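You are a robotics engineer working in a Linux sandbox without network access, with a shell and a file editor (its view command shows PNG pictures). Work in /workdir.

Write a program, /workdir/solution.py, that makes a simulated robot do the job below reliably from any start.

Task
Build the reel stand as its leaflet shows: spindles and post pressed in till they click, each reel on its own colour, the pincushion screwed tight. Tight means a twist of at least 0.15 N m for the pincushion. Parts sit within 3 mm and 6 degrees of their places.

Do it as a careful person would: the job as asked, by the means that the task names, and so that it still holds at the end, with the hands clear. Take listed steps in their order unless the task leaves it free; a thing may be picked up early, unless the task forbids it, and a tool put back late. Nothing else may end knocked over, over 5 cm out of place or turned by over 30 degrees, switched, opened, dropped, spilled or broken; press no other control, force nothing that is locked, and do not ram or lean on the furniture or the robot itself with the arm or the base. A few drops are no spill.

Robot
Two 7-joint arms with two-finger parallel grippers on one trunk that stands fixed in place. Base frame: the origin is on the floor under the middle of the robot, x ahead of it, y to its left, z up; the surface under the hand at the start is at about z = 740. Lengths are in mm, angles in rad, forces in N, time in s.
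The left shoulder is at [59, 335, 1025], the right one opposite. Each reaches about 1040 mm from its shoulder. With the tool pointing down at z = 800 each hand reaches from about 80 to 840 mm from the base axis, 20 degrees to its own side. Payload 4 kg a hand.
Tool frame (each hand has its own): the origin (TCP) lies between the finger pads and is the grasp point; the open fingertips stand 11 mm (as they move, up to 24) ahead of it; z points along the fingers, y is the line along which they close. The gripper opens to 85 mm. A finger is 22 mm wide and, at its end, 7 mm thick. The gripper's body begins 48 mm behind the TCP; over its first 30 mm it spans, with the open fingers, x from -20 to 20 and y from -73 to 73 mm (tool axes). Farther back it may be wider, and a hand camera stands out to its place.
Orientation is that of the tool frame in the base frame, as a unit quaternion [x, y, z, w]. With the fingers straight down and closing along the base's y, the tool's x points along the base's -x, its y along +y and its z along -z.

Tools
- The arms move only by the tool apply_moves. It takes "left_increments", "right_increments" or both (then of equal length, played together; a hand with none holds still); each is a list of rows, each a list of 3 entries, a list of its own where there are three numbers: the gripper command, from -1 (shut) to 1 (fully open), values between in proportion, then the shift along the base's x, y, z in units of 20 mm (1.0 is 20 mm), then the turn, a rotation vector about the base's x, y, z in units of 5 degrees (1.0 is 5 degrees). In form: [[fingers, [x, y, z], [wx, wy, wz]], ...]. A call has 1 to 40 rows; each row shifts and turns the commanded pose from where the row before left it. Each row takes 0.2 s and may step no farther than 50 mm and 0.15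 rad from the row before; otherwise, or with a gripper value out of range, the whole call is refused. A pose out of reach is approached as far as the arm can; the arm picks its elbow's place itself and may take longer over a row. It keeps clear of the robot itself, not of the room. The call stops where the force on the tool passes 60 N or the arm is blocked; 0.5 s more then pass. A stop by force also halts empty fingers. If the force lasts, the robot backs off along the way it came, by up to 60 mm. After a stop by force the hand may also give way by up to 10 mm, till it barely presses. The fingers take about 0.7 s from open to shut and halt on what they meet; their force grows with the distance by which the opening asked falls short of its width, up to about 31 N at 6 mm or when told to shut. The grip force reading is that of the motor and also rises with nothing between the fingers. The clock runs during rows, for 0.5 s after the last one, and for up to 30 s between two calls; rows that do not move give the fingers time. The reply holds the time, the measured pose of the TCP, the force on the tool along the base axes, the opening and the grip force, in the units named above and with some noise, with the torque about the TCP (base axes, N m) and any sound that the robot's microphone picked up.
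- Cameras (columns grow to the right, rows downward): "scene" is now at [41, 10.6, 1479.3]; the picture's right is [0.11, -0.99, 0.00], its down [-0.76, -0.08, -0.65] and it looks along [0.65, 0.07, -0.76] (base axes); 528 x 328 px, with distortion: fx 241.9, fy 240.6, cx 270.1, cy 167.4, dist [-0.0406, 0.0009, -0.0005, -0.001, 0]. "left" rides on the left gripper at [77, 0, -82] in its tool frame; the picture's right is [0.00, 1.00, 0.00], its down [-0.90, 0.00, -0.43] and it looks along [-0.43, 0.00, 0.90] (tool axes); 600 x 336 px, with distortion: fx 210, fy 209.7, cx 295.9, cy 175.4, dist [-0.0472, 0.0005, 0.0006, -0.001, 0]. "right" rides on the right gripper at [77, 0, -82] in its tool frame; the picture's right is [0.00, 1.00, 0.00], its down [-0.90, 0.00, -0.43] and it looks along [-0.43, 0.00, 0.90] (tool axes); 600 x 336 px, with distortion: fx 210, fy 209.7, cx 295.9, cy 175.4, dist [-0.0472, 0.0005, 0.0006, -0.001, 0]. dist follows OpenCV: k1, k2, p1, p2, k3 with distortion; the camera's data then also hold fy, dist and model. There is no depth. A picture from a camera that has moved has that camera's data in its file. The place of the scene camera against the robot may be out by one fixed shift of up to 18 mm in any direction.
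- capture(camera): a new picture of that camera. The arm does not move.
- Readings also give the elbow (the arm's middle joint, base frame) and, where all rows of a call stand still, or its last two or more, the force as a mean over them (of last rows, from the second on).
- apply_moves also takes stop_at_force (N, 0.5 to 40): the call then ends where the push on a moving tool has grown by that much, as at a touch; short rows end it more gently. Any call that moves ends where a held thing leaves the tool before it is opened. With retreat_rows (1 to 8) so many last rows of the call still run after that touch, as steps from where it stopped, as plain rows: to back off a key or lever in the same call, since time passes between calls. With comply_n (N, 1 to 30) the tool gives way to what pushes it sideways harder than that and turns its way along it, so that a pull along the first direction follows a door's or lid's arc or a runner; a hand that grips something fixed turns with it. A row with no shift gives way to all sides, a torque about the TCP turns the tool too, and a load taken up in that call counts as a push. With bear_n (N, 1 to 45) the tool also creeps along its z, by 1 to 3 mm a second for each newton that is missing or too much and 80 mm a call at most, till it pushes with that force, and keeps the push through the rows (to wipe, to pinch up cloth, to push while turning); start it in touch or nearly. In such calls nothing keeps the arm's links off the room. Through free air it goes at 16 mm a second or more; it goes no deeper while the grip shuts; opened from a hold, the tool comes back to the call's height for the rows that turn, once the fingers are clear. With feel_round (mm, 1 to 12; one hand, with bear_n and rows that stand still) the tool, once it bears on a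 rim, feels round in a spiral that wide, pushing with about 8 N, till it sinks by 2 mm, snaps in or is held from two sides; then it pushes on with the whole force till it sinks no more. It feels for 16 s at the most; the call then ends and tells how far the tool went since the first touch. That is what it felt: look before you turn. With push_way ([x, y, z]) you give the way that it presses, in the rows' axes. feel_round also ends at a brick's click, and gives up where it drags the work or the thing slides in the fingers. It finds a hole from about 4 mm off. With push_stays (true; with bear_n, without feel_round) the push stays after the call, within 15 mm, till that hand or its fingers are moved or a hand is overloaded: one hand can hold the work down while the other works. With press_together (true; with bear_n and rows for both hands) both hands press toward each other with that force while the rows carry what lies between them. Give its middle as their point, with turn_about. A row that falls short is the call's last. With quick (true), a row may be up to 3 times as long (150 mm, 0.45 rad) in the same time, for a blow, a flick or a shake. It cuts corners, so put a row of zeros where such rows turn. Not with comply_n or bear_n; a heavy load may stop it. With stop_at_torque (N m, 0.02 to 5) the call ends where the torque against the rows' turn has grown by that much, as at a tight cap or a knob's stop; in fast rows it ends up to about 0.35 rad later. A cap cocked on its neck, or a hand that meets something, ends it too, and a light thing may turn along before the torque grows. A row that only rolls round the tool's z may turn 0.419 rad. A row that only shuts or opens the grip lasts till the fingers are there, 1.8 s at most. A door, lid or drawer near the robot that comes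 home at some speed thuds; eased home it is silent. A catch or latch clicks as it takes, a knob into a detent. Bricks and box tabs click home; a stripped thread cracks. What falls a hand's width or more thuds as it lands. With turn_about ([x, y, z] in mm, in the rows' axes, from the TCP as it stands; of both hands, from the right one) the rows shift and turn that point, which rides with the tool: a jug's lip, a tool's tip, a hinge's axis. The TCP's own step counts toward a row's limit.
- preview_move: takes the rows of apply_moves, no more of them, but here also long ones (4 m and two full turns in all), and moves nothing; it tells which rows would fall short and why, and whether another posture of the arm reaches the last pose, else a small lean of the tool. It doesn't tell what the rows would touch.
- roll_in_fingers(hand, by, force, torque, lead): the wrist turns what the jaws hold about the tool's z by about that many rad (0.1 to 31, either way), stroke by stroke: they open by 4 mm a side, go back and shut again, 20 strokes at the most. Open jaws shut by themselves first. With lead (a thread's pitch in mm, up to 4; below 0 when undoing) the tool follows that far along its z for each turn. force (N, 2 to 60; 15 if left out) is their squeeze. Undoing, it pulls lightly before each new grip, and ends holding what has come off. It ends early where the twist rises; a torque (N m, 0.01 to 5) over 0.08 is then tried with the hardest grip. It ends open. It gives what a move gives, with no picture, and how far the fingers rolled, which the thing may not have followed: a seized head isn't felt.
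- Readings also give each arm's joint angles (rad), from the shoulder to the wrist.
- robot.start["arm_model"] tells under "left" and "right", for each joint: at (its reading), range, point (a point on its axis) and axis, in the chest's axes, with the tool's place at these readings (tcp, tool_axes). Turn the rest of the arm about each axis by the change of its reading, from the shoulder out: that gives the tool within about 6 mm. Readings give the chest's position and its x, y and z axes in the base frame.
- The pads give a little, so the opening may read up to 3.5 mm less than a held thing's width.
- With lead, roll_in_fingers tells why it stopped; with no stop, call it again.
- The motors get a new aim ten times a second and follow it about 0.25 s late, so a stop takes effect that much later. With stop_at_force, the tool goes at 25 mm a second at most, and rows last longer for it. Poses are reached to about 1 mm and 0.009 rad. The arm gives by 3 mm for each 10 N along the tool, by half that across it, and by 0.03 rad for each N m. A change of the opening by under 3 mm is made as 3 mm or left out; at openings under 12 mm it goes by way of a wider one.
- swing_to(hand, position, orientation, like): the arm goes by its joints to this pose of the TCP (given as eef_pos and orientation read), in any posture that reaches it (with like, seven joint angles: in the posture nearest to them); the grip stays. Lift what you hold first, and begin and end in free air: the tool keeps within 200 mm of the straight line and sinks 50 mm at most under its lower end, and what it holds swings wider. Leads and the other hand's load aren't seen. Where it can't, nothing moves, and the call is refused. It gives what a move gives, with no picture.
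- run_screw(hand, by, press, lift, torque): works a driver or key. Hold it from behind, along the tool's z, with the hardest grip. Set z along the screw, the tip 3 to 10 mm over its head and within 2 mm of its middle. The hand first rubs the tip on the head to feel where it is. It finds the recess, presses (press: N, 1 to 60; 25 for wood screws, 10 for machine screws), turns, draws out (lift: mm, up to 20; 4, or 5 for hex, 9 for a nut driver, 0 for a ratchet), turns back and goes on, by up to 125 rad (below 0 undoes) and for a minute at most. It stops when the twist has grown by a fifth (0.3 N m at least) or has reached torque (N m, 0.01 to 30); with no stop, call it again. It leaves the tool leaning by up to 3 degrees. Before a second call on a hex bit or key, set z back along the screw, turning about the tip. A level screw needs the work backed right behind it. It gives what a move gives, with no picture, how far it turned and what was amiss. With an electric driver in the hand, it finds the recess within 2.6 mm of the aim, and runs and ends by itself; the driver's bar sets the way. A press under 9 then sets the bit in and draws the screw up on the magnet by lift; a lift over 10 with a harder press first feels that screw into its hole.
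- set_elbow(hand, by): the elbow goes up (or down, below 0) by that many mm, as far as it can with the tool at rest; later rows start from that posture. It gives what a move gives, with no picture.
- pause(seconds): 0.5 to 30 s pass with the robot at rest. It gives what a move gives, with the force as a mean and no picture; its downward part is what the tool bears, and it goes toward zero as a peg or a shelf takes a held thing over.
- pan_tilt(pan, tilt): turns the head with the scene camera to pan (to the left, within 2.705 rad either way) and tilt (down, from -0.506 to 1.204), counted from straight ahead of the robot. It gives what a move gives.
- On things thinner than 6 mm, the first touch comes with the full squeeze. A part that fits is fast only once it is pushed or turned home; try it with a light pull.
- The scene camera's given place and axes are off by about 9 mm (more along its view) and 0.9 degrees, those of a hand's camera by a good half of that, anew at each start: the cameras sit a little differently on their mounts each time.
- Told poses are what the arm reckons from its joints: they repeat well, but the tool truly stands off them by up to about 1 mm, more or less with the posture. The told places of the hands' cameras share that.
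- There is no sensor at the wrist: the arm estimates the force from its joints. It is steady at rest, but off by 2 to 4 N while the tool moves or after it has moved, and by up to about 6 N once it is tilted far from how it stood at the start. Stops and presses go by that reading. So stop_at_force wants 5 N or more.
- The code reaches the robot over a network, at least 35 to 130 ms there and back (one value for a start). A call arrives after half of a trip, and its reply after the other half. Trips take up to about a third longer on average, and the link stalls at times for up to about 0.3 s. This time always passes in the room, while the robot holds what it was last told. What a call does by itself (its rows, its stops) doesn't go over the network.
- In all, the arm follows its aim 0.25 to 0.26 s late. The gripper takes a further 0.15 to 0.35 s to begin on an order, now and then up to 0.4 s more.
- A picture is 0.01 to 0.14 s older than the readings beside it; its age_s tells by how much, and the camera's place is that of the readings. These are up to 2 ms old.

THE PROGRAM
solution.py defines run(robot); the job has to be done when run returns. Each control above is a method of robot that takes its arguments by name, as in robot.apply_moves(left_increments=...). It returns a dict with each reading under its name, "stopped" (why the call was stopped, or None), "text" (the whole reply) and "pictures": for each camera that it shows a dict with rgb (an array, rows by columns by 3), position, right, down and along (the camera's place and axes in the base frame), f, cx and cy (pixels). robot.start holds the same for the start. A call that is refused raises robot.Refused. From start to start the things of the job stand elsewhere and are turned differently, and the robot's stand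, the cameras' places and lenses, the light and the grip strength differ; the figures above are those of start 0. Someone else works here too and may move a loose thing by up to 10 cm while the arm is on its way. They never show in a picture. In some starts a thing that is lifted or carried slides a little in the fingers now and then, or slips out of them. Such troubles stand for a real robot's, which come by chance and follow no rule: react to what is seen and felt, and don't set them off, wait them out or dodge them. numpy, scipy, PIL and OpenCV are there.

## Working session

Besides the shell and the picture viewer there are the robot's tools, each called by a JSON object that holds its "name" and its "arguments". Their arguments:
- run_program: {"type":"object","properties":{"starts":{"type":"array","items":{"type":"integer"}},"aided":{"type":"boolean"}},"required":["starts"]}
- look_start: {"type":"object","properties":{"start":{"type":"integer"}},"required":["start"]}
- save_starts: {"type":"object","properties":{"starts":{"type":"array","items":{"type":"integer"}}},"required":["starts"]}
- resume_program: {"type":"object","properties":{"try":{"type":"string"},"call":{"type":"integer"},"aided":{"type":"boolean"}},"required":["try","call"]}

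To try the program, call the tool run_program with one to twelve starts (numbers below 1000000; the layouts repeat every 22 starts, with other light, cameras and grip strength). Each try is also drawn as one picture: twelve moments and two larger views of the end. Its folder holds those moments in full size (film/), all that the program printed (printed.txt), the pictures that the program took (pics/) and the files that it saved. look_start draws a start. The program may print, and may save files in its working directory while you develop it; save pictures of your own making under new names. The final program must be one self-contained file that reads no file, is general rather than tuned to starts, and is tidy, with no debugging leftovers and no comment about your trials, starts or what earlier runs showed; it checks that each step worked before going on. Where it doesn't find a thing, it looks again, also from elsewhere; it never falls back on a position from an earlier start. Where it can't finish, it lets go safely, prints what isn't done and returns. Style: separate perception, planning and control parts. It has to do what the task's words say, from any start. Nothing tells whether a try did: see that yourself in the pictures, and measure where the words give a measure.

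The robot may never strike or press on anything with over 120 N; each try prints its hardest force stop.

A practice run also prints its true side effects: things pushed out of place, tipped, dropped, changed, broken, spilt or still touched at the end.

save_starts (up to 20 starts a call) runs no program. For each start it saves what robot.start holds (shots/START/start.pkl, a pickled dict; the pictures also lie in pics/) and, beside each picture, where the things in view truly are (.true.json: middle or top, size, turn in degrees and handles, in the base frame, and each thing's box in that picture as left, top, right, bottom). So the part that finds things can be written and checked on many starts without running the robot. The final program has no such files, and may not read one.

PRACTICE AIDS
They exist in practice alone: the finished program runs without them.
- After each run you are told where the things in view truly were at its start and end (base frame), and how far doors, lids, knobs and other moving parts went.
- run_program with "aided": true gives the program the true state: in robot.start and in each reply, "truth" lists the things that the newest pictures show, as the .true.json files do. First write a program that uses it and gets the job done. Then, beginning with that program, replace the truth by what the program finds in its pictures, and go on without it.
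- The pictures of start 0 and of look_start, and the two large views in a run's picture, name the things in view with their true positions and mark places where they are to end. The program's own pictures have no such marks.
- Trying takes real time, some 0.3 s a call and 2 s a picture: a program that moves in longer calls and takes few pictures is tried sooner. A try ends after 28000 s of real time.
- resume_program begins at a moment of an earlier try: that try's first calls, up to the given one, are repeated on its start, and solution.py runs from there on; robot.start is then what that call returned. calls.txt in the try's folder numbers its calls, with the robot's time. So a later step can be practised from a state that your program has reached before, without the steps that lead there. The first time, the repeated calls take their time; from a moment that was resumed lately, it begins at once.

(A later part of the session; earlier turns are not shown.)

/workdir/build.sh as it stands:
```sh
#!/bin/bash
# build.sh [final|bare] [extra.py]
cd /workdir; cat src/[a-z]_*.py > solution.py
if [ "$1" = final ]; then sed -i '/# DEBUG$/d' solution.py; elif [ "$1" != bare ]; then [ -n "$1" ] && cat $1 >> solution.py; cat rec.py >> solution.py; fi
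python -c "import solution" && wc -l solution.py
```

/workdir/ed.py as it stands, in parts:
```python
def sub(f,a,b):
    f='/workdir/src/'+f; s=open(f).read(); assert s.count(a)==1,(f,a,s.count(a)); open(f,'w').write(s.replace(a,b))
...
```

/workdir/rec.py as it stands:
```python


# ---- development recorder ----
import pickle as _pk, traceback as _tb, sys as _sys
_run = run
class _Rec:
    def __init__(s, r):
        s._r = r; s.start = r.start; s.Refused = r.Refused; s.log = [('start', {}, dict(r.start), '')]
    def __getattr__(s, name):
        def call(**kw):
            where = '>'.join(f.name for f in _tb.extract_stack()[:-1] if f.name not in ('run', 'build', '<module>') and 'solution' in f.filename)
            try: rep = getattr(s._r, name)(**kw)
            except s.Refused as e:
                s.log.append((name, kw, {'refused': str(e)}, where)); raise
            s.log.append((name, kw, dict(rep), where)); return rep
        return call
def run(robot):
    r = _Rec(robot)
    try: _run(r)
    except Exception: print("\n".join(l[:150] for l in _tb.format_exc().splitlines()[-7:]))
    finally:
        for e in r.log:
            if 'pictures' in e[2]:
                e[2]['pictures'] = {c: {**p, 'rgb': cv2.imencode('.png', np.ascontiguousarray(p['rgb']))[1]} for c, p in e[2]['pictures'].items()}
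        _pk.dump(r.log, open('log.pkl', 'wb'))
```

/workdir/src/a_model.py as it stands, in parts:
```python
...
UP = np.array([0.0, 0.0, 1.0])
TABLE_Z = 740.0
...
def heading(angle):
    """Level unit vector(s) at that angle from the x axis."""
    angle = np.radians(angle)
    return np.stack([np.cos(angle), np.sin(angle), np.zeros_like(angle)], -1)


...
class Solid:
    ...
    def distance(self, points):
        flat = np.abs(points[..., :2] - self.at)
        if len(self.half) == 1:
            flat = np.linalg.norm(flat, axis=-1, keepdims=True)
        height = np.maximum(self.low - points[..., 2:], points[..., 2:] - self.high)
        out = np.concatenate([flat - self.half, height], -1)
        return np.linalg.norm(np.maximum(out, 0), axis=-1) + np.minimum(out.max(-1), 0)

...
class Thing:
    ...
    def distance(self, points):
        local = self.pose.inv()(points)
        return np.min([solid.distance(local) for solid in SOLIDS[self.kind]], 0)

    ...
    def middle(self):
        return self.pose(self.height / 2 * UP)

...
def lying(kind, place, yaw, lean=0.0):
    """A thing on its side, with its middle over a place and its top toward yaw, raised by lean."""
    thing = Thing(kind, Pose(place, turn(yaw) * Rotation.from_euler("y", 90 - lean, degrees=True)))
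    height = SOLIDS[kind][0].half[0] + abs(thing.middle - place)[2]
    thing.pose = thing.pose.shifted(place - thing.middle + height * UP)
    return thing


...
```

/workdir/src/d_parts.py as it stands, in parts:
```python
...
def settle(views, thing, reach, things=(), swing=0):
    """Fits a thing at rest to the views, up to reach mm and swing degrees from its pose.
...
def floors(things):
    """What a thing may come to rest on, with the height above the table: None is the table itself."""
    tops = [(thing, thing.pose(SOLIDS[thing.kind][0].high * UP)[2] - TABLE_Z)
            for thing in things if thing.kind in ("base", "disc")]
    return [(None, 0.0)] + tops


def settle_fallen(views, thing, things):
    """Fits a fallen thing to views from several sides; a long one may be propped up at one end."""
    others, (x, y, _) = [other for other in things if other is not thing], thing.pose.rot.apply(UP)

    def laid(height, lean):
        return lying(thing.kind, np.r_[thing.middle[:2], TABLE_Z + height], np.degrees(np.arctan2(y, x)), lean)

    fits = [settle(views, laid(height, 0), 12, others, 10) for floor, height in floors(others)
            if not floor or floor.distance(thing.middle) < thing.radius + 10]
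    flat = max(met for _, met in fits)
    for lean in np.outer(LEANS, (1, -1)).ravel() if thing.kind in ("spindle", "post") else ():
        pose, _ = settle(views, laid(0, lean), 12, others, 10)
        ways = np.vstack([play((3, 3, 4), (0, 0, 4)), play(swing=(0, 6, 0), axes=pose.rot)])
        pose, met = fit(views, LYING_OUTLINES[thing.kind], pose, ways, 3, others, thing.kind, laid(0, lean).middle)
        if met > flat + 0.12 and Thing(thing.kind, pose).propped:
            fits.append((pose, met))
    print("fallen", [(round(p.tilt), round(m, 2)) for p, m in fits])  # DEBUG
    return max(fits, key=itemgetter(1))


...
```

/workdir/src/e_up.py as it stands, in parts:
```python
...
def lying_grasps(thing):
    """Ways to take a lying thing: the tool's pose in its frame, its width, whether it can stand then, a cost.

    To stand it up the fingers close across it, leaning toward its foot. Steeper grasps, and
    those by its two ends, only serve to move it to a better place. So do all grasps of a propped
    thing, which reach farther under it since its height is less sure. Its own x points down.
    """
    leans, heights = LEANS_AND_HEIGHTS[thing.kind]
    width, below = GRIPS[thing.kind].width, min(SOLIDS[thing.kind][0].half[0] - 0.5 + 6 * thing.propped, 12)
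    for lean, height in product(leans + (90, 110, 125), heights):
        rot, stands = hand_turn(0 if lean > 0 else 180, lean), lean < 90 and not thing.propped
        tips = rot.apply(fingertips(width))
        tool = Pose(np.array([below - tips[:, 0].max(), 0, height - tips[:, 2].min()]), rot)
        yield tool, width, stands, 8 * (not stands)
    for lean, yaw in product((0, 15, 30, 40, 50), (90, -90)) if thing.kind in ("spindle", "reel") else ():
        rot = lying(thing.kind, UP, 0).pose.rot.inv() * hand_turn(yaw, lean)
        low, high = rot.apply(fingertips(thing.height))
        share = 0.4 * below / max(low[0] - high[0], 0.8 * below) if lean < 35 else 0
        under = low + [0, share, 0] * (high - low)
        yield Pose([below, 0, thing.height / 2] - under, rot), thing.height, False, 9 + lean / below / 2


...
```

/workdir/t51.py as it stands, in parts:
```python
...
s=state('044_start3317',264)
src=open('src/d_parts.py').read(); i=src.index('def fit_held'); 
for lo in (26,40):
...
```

```bash
cd /workdir && tail -n +251 src/g_job.py; cat x12.py; cat t56.py
```

```text
        bearing, aside = arm.reach.bearing(thing.middle), thing.pose.rot.apply([0, 45, 0])
        views = [self.look_from(arm, viewpoint(thing.middle + way * aside, bearing + 30 * way, 25, 150))
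                 for way in (-1, 0, 1)]
        thing.pose, met = settle_fallen(views, thing, self.things)
        print(len(self.robot.log), "inspect", thing.kind, thing.middle.round(), round(met, 2))  # DEBUG
        if thing.kind == "spindle":
            thing.pose = dome_first(views, thing, self.base.pose.pos - self.rack.pose.pos)
        return met > SURE

    def make_room(self, thing):
        """Puts a standing thing aside if it keeps the hands from a fallen one."""
        plans = plan_righting(self.reaches, thing, self.things, self.table)
        if plans and plans[0].cost < CRAMPED:
            return
        other = find_hindrance(self.reaches, thing, self.loose, self.things, self.table)
        if other:
            print(len(self.robot.log), "make room", other.kind, other.middle.round())  # DEBUG
            spot = upright(free_spots(self.arm.reach, self.things, self.table)[0])
            arm = self.take(other, spot)
            _, yaw = best_stance(arm.reach, other.kind, spot, arm.held.pose, self.things, self.table, 60)
            other.pose = upright(spot.pos, yaw)
            self.set_down(arm, other.pose)
            self.loose.append(other)

    def right(self, thing):
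        """Stands a lying thing up, if need be after laying it in a better place; gives the plan that did it."""
        for _ in range(1 if thing.propped else 2):
            plans = plan_righting(self.reaches, thing, self.things, self.table)
            if not plans:
                break
            plan = plans[self.failed_rightings % len(plans)]
            print(len(self.robot.log), "right", thing.kind, thing.middle.round(), plan.side, round(plan.cost, 1), "lean", round((plan.start * plan.grasp).tilt - 180), plan.width, "to", plan.goal.pos.round(), round(plan.goal.tilt))  # DEBUG
            arm, hold, thing.pose = self.use(plan.side), plan.grasp.inv(), plan.start
            self.failed_rightings += 1
            self.seize(arm, thing, lambda: thing.pose * plan.grasp, plan.width, plan.opening)
            arm.held.pose = hold.shifted((arm.held.middle - replace(thing, pose=hold).middle) * [1, 0, 1])
            self.origin, thing.pose = arm.pose * arm.held.pose, plan.goal
            arm.rise(arm.pose.pos[2] + 26, pace=9)
            self.set_down(arm, plan.goal)
            self.loose.append(thing)
            self.failed_rightings = 0
            if not thing.lies:
                return plan
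        return None

    def descend(self, arm, tool, opening):
        arm.ask_opening(opening)
        self.travel(arm, tool.shifted(60 * UP))
        arm.feel_to(tool, 5)

    def stands_on_foot(self, spindle):
        """Looks from close by which end of a spindle in the rack is up."""
        arm, grip = self.use("left" if spindle.top[1] > 0 else "right"), GRIPS["spindle"]
        hold = nominal_hold("spindle", grip.pitch, grip.heights[0])
        others = [thing for thing in self.things if thing is not spindle]
        _, yaw = best_stance(arm.reach, "spindle", spindle.pose, hold, others, self.table, 60)
        self.descend(arm, upright(spindle.pose.pos, yaw) * hold.inv(), grip.opening)
        return shows_dome(arm.look(), spindle)

    def stand_up(self, thing):
        """Stands a fallen thing up again; a spindle that is then on its head is laid back and taken anew."""
        if not self.inspect(thing):
            self.loose.remove(thing)
            return
        self.make_room(thing)
        plan = self.right(thing)
        if plan and thing.kind == "spindle" and not self.stands_on_foot(thing):
            arm = self.use(plan.side)
            self.descend(arm, plan.goal * plan.grasp, plan.opening)
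            arm.grip(thing, plan.width)
            arm.rise(arm.pose.pos[2] + 26, pace=9)
            self.set_down(arm, self.origin)
            thing.pose = replace(thing, pose=self.origin).end_for_end
            self.right(thing)

    # ---- putting it on the stand -------------------------------------------------------

    def gauge(self, arm):
        """Touches the base's top with the held spindle's foot, to learn how far it has slid."""
        level = self.base.pose.pos[2] + BASE_TOP - 0.5
        arm.feel_down(arm.pose.pos[2] - (arm.pose * arm.held.pose).pos[2] + level - 12, 1.5)
        foot = arm.pose * arm.held.pose
        print(len(self.robot.log), "gauged", round(level - foot.pos[2], 1))  # DEBUG
        arm.held.pose = arm.pose.inv() * foot.shifted((level - foot.pos[2]) * UP)

    def aim(self, arm, slot, yaw, in_doubt):
        """Looks at the held thing and its seat from just above; gives the tool's seated pose."""
        part = arm.held

        def seated():
            turned = wrap(slot.seat.yaw - yaw, 90) if part.kind in SYMMETRY else 0
            return upright(slot.seat.pos, yaw + turned) * part.pose.inv()

        lift = ENGAGED[part.kind] + 30
        back = -16 * heading(yaw) if part.kind == "spindle" else 0
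        ungauged = part.kind == "spindle"
        for _ in range(3):
            self.travel(arm, seated().shifted(lift * UP + back))
            view = arm.look()
            hold, met = fit_held(view, part.kind, part.pose)
            slid = np.linalg.norm(hold.pos - part.pose.pos) > 2.5
            print(f"{len(self.robot.log) - 1} {part.kind} {met:.2f}", np.round(turn(-view.tool.yaw).apply((view.tool * hold).pos - (view.tool * part.pose).pos), 1)) if met < 0.5 or slid else 0  # DEBUG
            if not self.track_stand(view):
                self.seek_stand(self.base_views(arm, self.base.pose, (0,)))
            elif ungauged and (slid or in_doubt):
                self.gauge(arm)
                ungauged = False
            else:
                break
        else:
            raise Trouble("the stand isn't where it was")
        if met > FAIR:
            part.pose = hold
        if part.kind == "bobbin":
            disc = slot.carrier.part
            pose, met = settle([view], disc, 2, self.things + [Thing("bobbin", view.tool * part.pose)])
            if met > SURE:
                disc.pose = pose
        return seated()

    @staticmethod
    def catch_thread(arm):
        """Gives the held cushion a short turn under a light push; tells whether the thread took."""
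        start, axis = arm.pose, (arm.pose * arm.held.pose).pos
        arm.follow(*(start.turned(turn(-angle), axis).shifted(-3 * UP) for angle in range(0, 31, 5)),
                   bearing=True)
        arm.ease()
        if arm.is_held_down():
            return True
        arm.follow(start, bearing=True)
        arm.ease()
        return False

    def start_on_seat(self, arm, slot, yaw):
        """Brings the held thing onto its peg or into its hole; gives the tool's seated pose."""
        depth, clicks = ENGAGED[slot.kind], arm.clicks
        for attempt, offset in enumerate(SEAT_OFFSETS):
            seated = self.aim(arm, slot, yaw, attempt == 1).shifted(turn(yaw).apply([*offset, 0]))
            arm.approach(seated.shifted((depth + (20 if slot.kind == "disc" else 10)) * UP))
            for radius in (0, 1.5, 2.5):
                if radius:
                    print(f"{len(self.robot.log)} wiggle {slot.kind} {radius} at {arm.pose.pos[2] - seated.pos[2] - depth:.1f}") if radius > 2 else 0  # DEBUG
                    arm.wiggle(radius)
                arm.feel_to(seated.shifted((depth - 12) * UP), 1.5)
                inside = seated.pos[2] + depth - arm.pose.pos[2] > 7 or arm.clicks > clicks
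                if self.catch_thread(arm) if slot.kind == "cushion" else inside:
                    return seated
            arm.rise(seated.pos[2] + depth + 12, pace=10)
        raise Trouble(f"the {slot.kind} doesn't go onto its seat")

    @staticmethod
    def slide_home(arm, seated):
        """Lowers the held thing along its peg."""
        arm.feel_down(seated.pos[2] - 1, 4)
        if arm.pose.pos[2] - seated.pos[2] > 3:
            print("high", arm.held.kind, round(arm.pose.pos[2] - seated.pos[2], 1))  # DEBUG
            arm.wiggle(1.5)
            arm.feel_down(seated.pos[2] - 1, 4)

    def sits(self, arm, part):
        """Looks whether a part is where it was left, and measures it."""
        for yaw in (None, -25, 25):
            view = arm.look() if yaw is None else \
                self.look_from(arm, viewpoint(part.top, arm.reach.bearing(part.top) + yaw, 25, 170))
            if not self.track_stand(view):
                self.seek_stand([view])
            pose, met = settle([view], part, 3, self.things)
            if met > SURE and np.linalg.norm(pose.pos - part.pose.pos) < 2.5:
                part.pose = pose
                return True
            print(len(self.robot.log) - 1, "doubt", part.kind, np.round(pose.pos - part.pose.pos, 1), round(met, 2))  # DEBUG
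        return False

    def insert(self, arm, slot):
        """Brings the held thing onto its seat and as far home as the fingers can."""
        part, clicks = arm.held, arm.clicks
        sweep = 15 if part.kind == "cushion" else 0
        _, yaw = best_stance(arm.reach, part.kind, slot.seat, part.pose, self.things, self.table, 60, sweep)
        seated = self.start_on_seat(arm, slot, yaw + sweep)
        for force in PUSH_FITS.get(part.kind, ()):
            if arm.clicks == clicks:
                arm.feel_down(min(seated.pos[2], arm.pose.pos[2]) - force / SPRING, 2, force)
        if part.kind in LOOSE_FITS:
            self.slide_home(arm, seated)

    def put(self, arm, slot):
        """Mounts the held thing and looks whether it sits, also if it has slipped out right over its seat."""
        part, clicks = arm.held, arm.clicks
        try:
            self.insert(arm, slot)
        except Trouble:
            over_seat = np.linalg.norm(((arm.pose * part.pose).pos - slot.seat.pos)[:2]) < 5
            if not over_seat or arm.holds_loose():
                raise
        arm.release()
        part.pose = slot.seat.shifted((part.kind == "cushion") * THREAD_LENGTH * UP)
        arm.rise(part.top[2] + arm.hang() + 35, pace=15)
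        clicked = part.kind in PUSH_FITS and arm.clicks > clicks
        slot.part, slot.side, slot.home = part, arm.side, clicked or part.kind in LOOSE_FITS
        if not self.sits(arm, part) and not clicked:
            slot.part, slot.home = None, False
            raise Trouble(f"the {part.kind} isn't on its seat")

    # ---- making it fast ----------------------------------------------------------------

    def press_on_top(self, arm, slot):
        """Presses a push fit home with shut fingers; tells whether it clicked."""
        part, clicks = slot.part, arm.clicks
        tool = pressing_pose(arm.reach, part.top)
        arm.set_opening(0)
        if np.linalg.norm(arm.pose.pos[:2] - tool.pos[:2]) > 50:
            self.look_from(arm, viewpoint(part.top, arm.reach.bearing(part.top), 25, 170))
        arm.move(tool.shifted(20 * UP), pace=15)
        for force in (28, 42):
            if arm.clicks == clicks:
                arm.feel_to(tool.shifted(-(force / SPRING + 3) * UP), 2, force)
        arm.move(tool.shifted(35 * UP), pace=15)
        arm.set_opening(60)
        print(len(self.robot.log), "pressed on", part.kind, arm.clicks > clicks)  # DEBUG
        self.sits(arm, part)
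        return arm.clicks > clicks

    def stroke(self, arm, slot):
        """Turns the gripped cushion on by one stroke; tells whether it came tight.

        The hand bears down meanwhile, so that the stand doesn't turn along. The twist is read after
        each step and set against what the arm has read while the cushion ran freely.
        """
        start, axis, twists = arm.pose, slot.seat.pos, self.twists
        pressed = start.shifted(-BEARING / SPRING * UP)
        arm.follow(pressed, pace=5, bearing=True)
        for angle in np.arange(STEP, STROKE + 1, STEP):
            arm.follow(pressed.turned(turn(-angle), axis), bearing=True)
            twists.append(arm.twist)
            if self.turns_left < 0.2 and np.mean(twists[-2:]) - np.median(twists) > TIGHT:
                print(len(self.robot.log), "tight", len(twists) * STEP, np.round(twists[-5:] - np.median(twists), 2), round(np.max(np.convolve(twists[:-6] - np.median(twists), [0.5, 0.5])), 2))  # DEBUG
                arm.ease()
                return True
        arm.ease()
        felt = still_point(start, arm.pose, axis[2] + CUSHION_RIM / 2)
        self.move_stand(self.base.pose.shifted(np.clip(felt - axis, -3, 3) * [1, 1, 0]))
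        return False

    def tighten(self, arm, slot):
        """Turns the cushion down its thread, stroke by stroke; tells whether it came tight."""
        hold, yaw = screwing_stance(arm.reach, slot.part, self.things, self.table, STROKE / 2)

        def tool(angle):
            foot = slot.seat.pos + max(self.turns_left, 0) * THREAD_LEAD * UP
            return upright(foot, yaw + STROKE / 2 - angle) * hold.inv()

        arm.ask_opening(GRIPS["cushion"].opening)
        self.travel(arm, tool(0).shifted(45 * UP))
        arm.feel_to(tool(0), 5)
        while self.turns_left > -3:
            arm.grip(slot.part, GRIPS["cushion"].width)
            tight = self.stroke(arm, slot)
            arm.release()
            if tight:
                return True
            arm.follow(*map(tool, np.arange(STROKE - STEP, -1, -STEP)))
        return False

    # ---- the whole job -----------------------------------------------------------------

    def let_go(self):
        """Frees the hand: a loose thing goes back to its place or else straight down, a mounted one stays."""
        arm = self.arm
        with suppress(Trouble):
            if arm.holds_loose():
                try:
                    self.set_down(arm, self.origin)
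                except Trouble:
                    if arm.held and arm.holds():
                        arm.feel_down(TABLE_Z, 4)
        if arm.held:
            arm.release()

    def fill(self, slot):
        """Fits the part for one slot; after any trouble it frees the hand, looks round and tries anew."""
        lost = False
        for attempt, shift in enumerate(VIEW_SHIFTS):
            try:
                if lost:
                    self.let_go()
                    self.look_again(slot.kind, shift)
                    lost = False
                for thing in [thing for thing in self.loose if thing.lies]:
                    self.stand_up(thing)
                if not slot.part:
                    self.put(self.take(choose(self.loose, slot, attempt), slot.seat), slot)
                if not slot.home:
                    make_fast = self.tighten if slot.kind == "cushion" else self.press_on_top
                    slot.home = make_fast(self.use(slot.side), slot)
                if slot.home:
                    return
            except (Trouble, self.robot.Refused) as trouble:
                print(f"Looking again: {trouble}")
                print("  at", len(self.robot.log))  # DEBUG
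                lost = True
        raise Trouble(f"the {slot.kind} couldn't be fitted")

    def build(self):
        self.survey()
        for slot in self.slots:
            self.fill(slot)

    def withdraw(self):
        for step in [self.let_go] + [partial(self.park, arm) for arm in self.arms.values()]:
            try:
                step()
            except (Trouble, self.robot.Refused) as trouble:
                print(f"While withdrawing: {trouble}")


def run(robot):
    builder = Builder(robot)
    try:
        builder.build()
    except (Trouble, robot.Refused) as trouble:
        left = Counter(slot.kind for slot in builder.slots if not slot.home)
        print(f"Stopped: {trouble}. Not done:", ", ".join(f"{n} x {kind}" for kind, n in left.items()) or "all")
    finally:
        builder.withdraw()

# ---- practice: staged drops ----
import builtins as _bi
def print(*a):
    if not str(a[0]).startswith(('fallen','  at','lead','spot')): _bi.print(*a)
_follow=Arm.follow; _state={'n':Counter(),'plan':None}
def _dropping(arm,*poses,pace=40.0,bearing=False,**options):
    st=_state
    if st['plan'] is None:
        st['rng']=np.random.default_rng(int(abs(arm.robot.start['left_eef_pos'][0])*10)); st['plan']=DROPS(st['rng'])
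    d=poses[-1].pos-arm.aim.pos
    if arm.held and not bearing and np.hypot(*d[:2])>90 and not is_askew(arm.pose) and 'aim' in [f.name for f in __import__('traceback').extract_stack()]:
        k=arm.held.kind; st['n'][k]+=1
        if (k,st['n'][k]) in st['plan']:
            N=int(np.ceil(np.linalg.norm(d)/40)); j=int(st['rng'].integers(max(N//3-1,0),max(N-1,1))); op=(arm.width+5)/42.5-1
            rows=[[-1 if i<j else op,(d/N/20*(i<N)).tolist(),[0,0,0]] for i in range(j+4)]
            arm.robot.apply_moves(**{arm.side+'_increments':rows})
            arm.read(arm.robot.apply_moves(**{arm.side+'_increments':[[-1,[0,0,0],[0,0,0]]]})); arm.aim=arm.pose
            raise Trouble(f'STAGED {k} {len(arm.robot.log)}')
    return _follow(arm,*poses,pace=pace,bearing=bearing,**options)
Arm.follow=_dropping
def _build(self):
    self.survey()
    for slot in self.slots[:NSLOTS]: self.fill(slot)
Builder.build=_build
VIEW_SHIFTS=VIEW_SHIFTS[:5]
NSLOTS=6
def DROPS(rng): return [('spindle',1),('spindle',4),('spindle',7)]
"""offline: re-fit and re-plan each recorded inspection"""
import dev,time,lg,replay,pickle,os
from dev import *
dev.print=lambda *a:None
class R: pass
for d in sys.argv[1:]:
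    r=R(); r.start=lg.load(d)[0][2]
    reaches={s:Arm(r,s).reach for s in('left','right')}
    cs=caps(d,'inspect'); seen=[]
    for k in range(0,len(cs)-2,3):
        ns=[state(d,i) for i in cs[k:k+3]]; n=ns[-1]
        aim=ns[1].v.camera([0,0,150])
        sp=min((t for t in n.loose if t.lies),key=lambda t:np.linalg.norm(t.middle-aim))
        if any(np.linalg.norm(sp.middle-s)<4 for s in seen): continue
        seen.append(sp.middle); m0=sp.middle
        sp.pose,met=settle_fallen([m.v for m in ns],sp,n.things)
        t0=time.time(); P=plan_righting(reaches,sp,n.things,n.table); dt=time.time()-t0
        h=None if P and P[0].cost<CRAMPED else find_hindrance(reaches,sp,n.loose,n.things,n.table)
        print(d[9:],n.i,m0.round(),sp.middle.round(),round(sp.pose.tilt),round(met,2),[f'{p.side[0]}{round((p.start*p.grasp).tilt-180)}{"E"*(p.width>70)}{"S"*int(p.goal.tilt<45)}:{p.cost:.0f}' for p in P[:3]],h and h.kind)
```

```bash
cd /workdir && cat > /tmp/e.py <<'EOF'
from ed import *
sub('d_parts.py','''    def laid(height, lean):
        return lying(thing.kind, np.r_[thing.middle[:2], TABLE_Z + height], np.degrees(np.arctan2(y, x)), lean)

    fits = [settle(views, laid(height, 0), 12, others, 10) for floor, height in floors(others)
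            if not floor or floor.distance(thing.middle) < thing.radius + 10]
''','''    def laid(height, lean, along=0.0):
        return lying(thing.kind, np.r_[thing.middle[:2], TABLE_Z + height] + along * heading(yaw), yaw, lean)

    fits = [settle(views, laid(height, 0, along), 12, others, 10) for floor, height in floors(others)
            if not floor or floor.distance(thing.middle) < thing.radius + 10
            for along in ((0, -16, 16) if floor else (0,))]
''')
sub('d_parts.py','''    others, (x, y, _) = [other for other in things if other is not thing], thing.pose.rot.apply(UP)
''','''    others, (x, y, _) = [other for other in things if other is not thing], thing.pose.rot.apply(UP)
    yaw = np.degrees(np.arctan2(y, x))
''')
sub('e_up.py','''        yield tool, width, stands, 8 * (not stands)
''','''        yield tool, width, stands, 8 * (not stands) + 2 * (lean < 0)
''')
EOF
python /tmp/e.py && ./build.sh bare && ls runs | tail -20 && time python t56.py $(ls -d runs/048* runs/045* | grep -E 'start(23|24|26|27|29|31|4400|4401)$')
```

```text
2175 solution.py
044_start3320
044_start3321
045_start3313
045_start3317
045_start3320
045_start4400
045_start4401
045_start4402
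046_start4401
047_start4401
048_start23
048_start24
048_start26
048_start27
048_start29
048_start30
048_start31
048_start32
048_start33
048_start34Traceback (most recent call last):
  File "/workdir/t56.py", line 7, in <module>
    r=R(); r.start=lg.load(d)[0][2]
                   ~~~~~~~^^^
  File "/workdir/lg.py", line 4, in load
    def load(d): return pickle.load(open(f'/workdir/runs/{d}/log.pkl','rb'))
                                    ~~~~^^^^^^^^^^^^^^^^^^^^^^^^^^^^^^^^^^^
FileNotFoundError: [Errno 2] No such file or directory: '/workdir/runs/runs/045_start4400/log.pkl'

real	0m0.576s
user	0m0.692s
sys	0m0.055s
```

```bash
cd /workdir && time python t56.py 045_start4400 045_start4401 048_start23 048_start24 048_start26 048_start27 048_start29 048_start31
```

```text
4400 82 [843. -69. 744.] [842. -68. 744.] 90 1.0 ['r-50E:30', 'l-50E:31'] None
23 63 [742. 157. 744.] [742. 157. 744.] 90 0.91 ['l-24S:2', 'l-52S:4', 'l-15S:4'] None
23 190 [681.  81. 764.] [682.  96. 765.] 90 0.86 ['l-15S:0', 'l-24S:0', 'l-52S:2'] None
23 225 [683.  89. 764.] [682.  97. 765.] 90 0.64 ['r-24S:4', 'r-15S:5', 'r-52S:8'] None
23 307 [642. 185. 744.] [642. 185. 744.] 90 0.85 ['l-24S:0', 'l-15S:1', 'l0E:9'] None
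23 347 [683. 116. 764.] [682.  98. 765.] 77 0.58 ['l-2:8', 'l-11:8', 'l-13:9'] None
23 397 [673. 184. 744.] [677. 182. 744.] 90 0.94 ['l-15S:0', 'l-24S:0', 'l0:8'] None
23 476 [665. 136. 744.] [665. 136. 744.] 90 0.9 ['l-15S:0', 'l-24S:0', 'l0:8'] None
24 60 [755. -65. 764.] [754. -67. 764.] 90 0.5 ['l-24S:1', 'l-52S:3', 'l-15S:3'] None
24 210 [835. -96. 744.] [835. -96. 744.] 90 0.77 ['r-50E:45'] None
24 258 [ 658. -101.  764.] [ 659. -103.  764.] 90 0.54 ['r0:8', 'r-20:10', 'r-35:10'] None
26 59 [734. -19. 764.] [731.  -4. 765.] 90 0.69 ['l-35:10', 'l-20:11', 'r-15E:11'] None
26 88 [732.  -3. 764.] [730.  -2. 760.] 108 0.44 ['l-18E:10', 'l-18E:10', 'l-23E:10'] None
26 170 [590.  20. 760.] [586.  19. 744.] 90 0.91 [] reel
26 352 [670. -23. 764.] [670. -24. 762.] 90 0.89 ['l-15S:1', 'l-24S:1', 'l-52S:2'] None
26 360 [672.  -7. 764.] [670. -23. 762.] 90 0.89 ['l-15S:0', 'l-24S:0', 'l-52S:2'] None
26 391 [669. -41. 764.] [670. -23. 764.] 90 0.83 ['l-24S:1', 'l-15S:1', 'l-52S:2'] None
26 445 [ 676. -428.  744.] [ 676. -428.  744.] 90 0.85 ['r-24S:2', 'r-15S:2', 'r-52S:4'] None
26 481 [738. -10. 764.] [735.  -1. 764.] 90 0.66 ['r-15E:11', 'l-15E:12', 'r-30E:13'] None
26 521 [741. -19. 764.] [736.  -4. 763.] 90 0.87 ['l-24S:0', 'l-15S:1', 'l-52S:2'] None
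27 64 [803. 162. 744.] [802. 161. 744.] 90 0.88 ['l-50E:17', 'l-40E:17', 'l-30E:17'] None
27 98 [838. 152. 744.] [838. 152. 744.] 90 0.81 [] reel
27 197 [674. -74. 765.] [674. -76. 765.] 90 0.96 ['r0:8', 'r0E:9', 'r0E:9'] None
27 336 [667.  47. 764.] [666.  46. 764.] 90 0.84 ['l-15S:0', 'l-24S:0', 'l0:8'] None
27 378 [846. 148. 744.] [838. 152. 744.] 90 0.87 [] reel
29 65 [770.  15. 767.] [769.  14. 767.] 90 0.82 ['l-24S:1', 'l-52S:2', 'l-15S:2'] None
29 141 [803.  -4. 766.] [802.  -5. 766.] 90 0.72 ['l-24S:11', 'l-52S:13'] None
29 283 [663. 208. 744.] [662. 208. 744.] 90 0.85 ['l-15E:15', 'l0E:22', 'l0E:22'] None
29 395 [660. 131. 744.] [659. 131. 744.] 90 0.88 [] reel
31 65 [762.  26. 767.] [763.  25. 767.] 90 0.9 ['l-24S:0', 'l-15S:1', 'l-52S:2'] None
31 99 [790.  11. 766.] [790.  10. 766.] 90 0.82 ['l-24S:0', 'l-52S:2', 'r-30E:13'] None
31 224 [682.  88. 766.] [683.  88. 766.] 90 0.96 ['l-24S:0', 'l-15S:0', 'l-52S:2'] None
31 348 [677.  89. 767.] [678.  88. 767.] 90 0.92 ['l-15S:0', 'l-24S:0', 'l-52S:2'] None
real	2m14.986s
user	2m13.946s
sys	0m0.361s
```

```bash
cd /workdir && ./build.sh x12.py
```

```text
2228 solution.py
```

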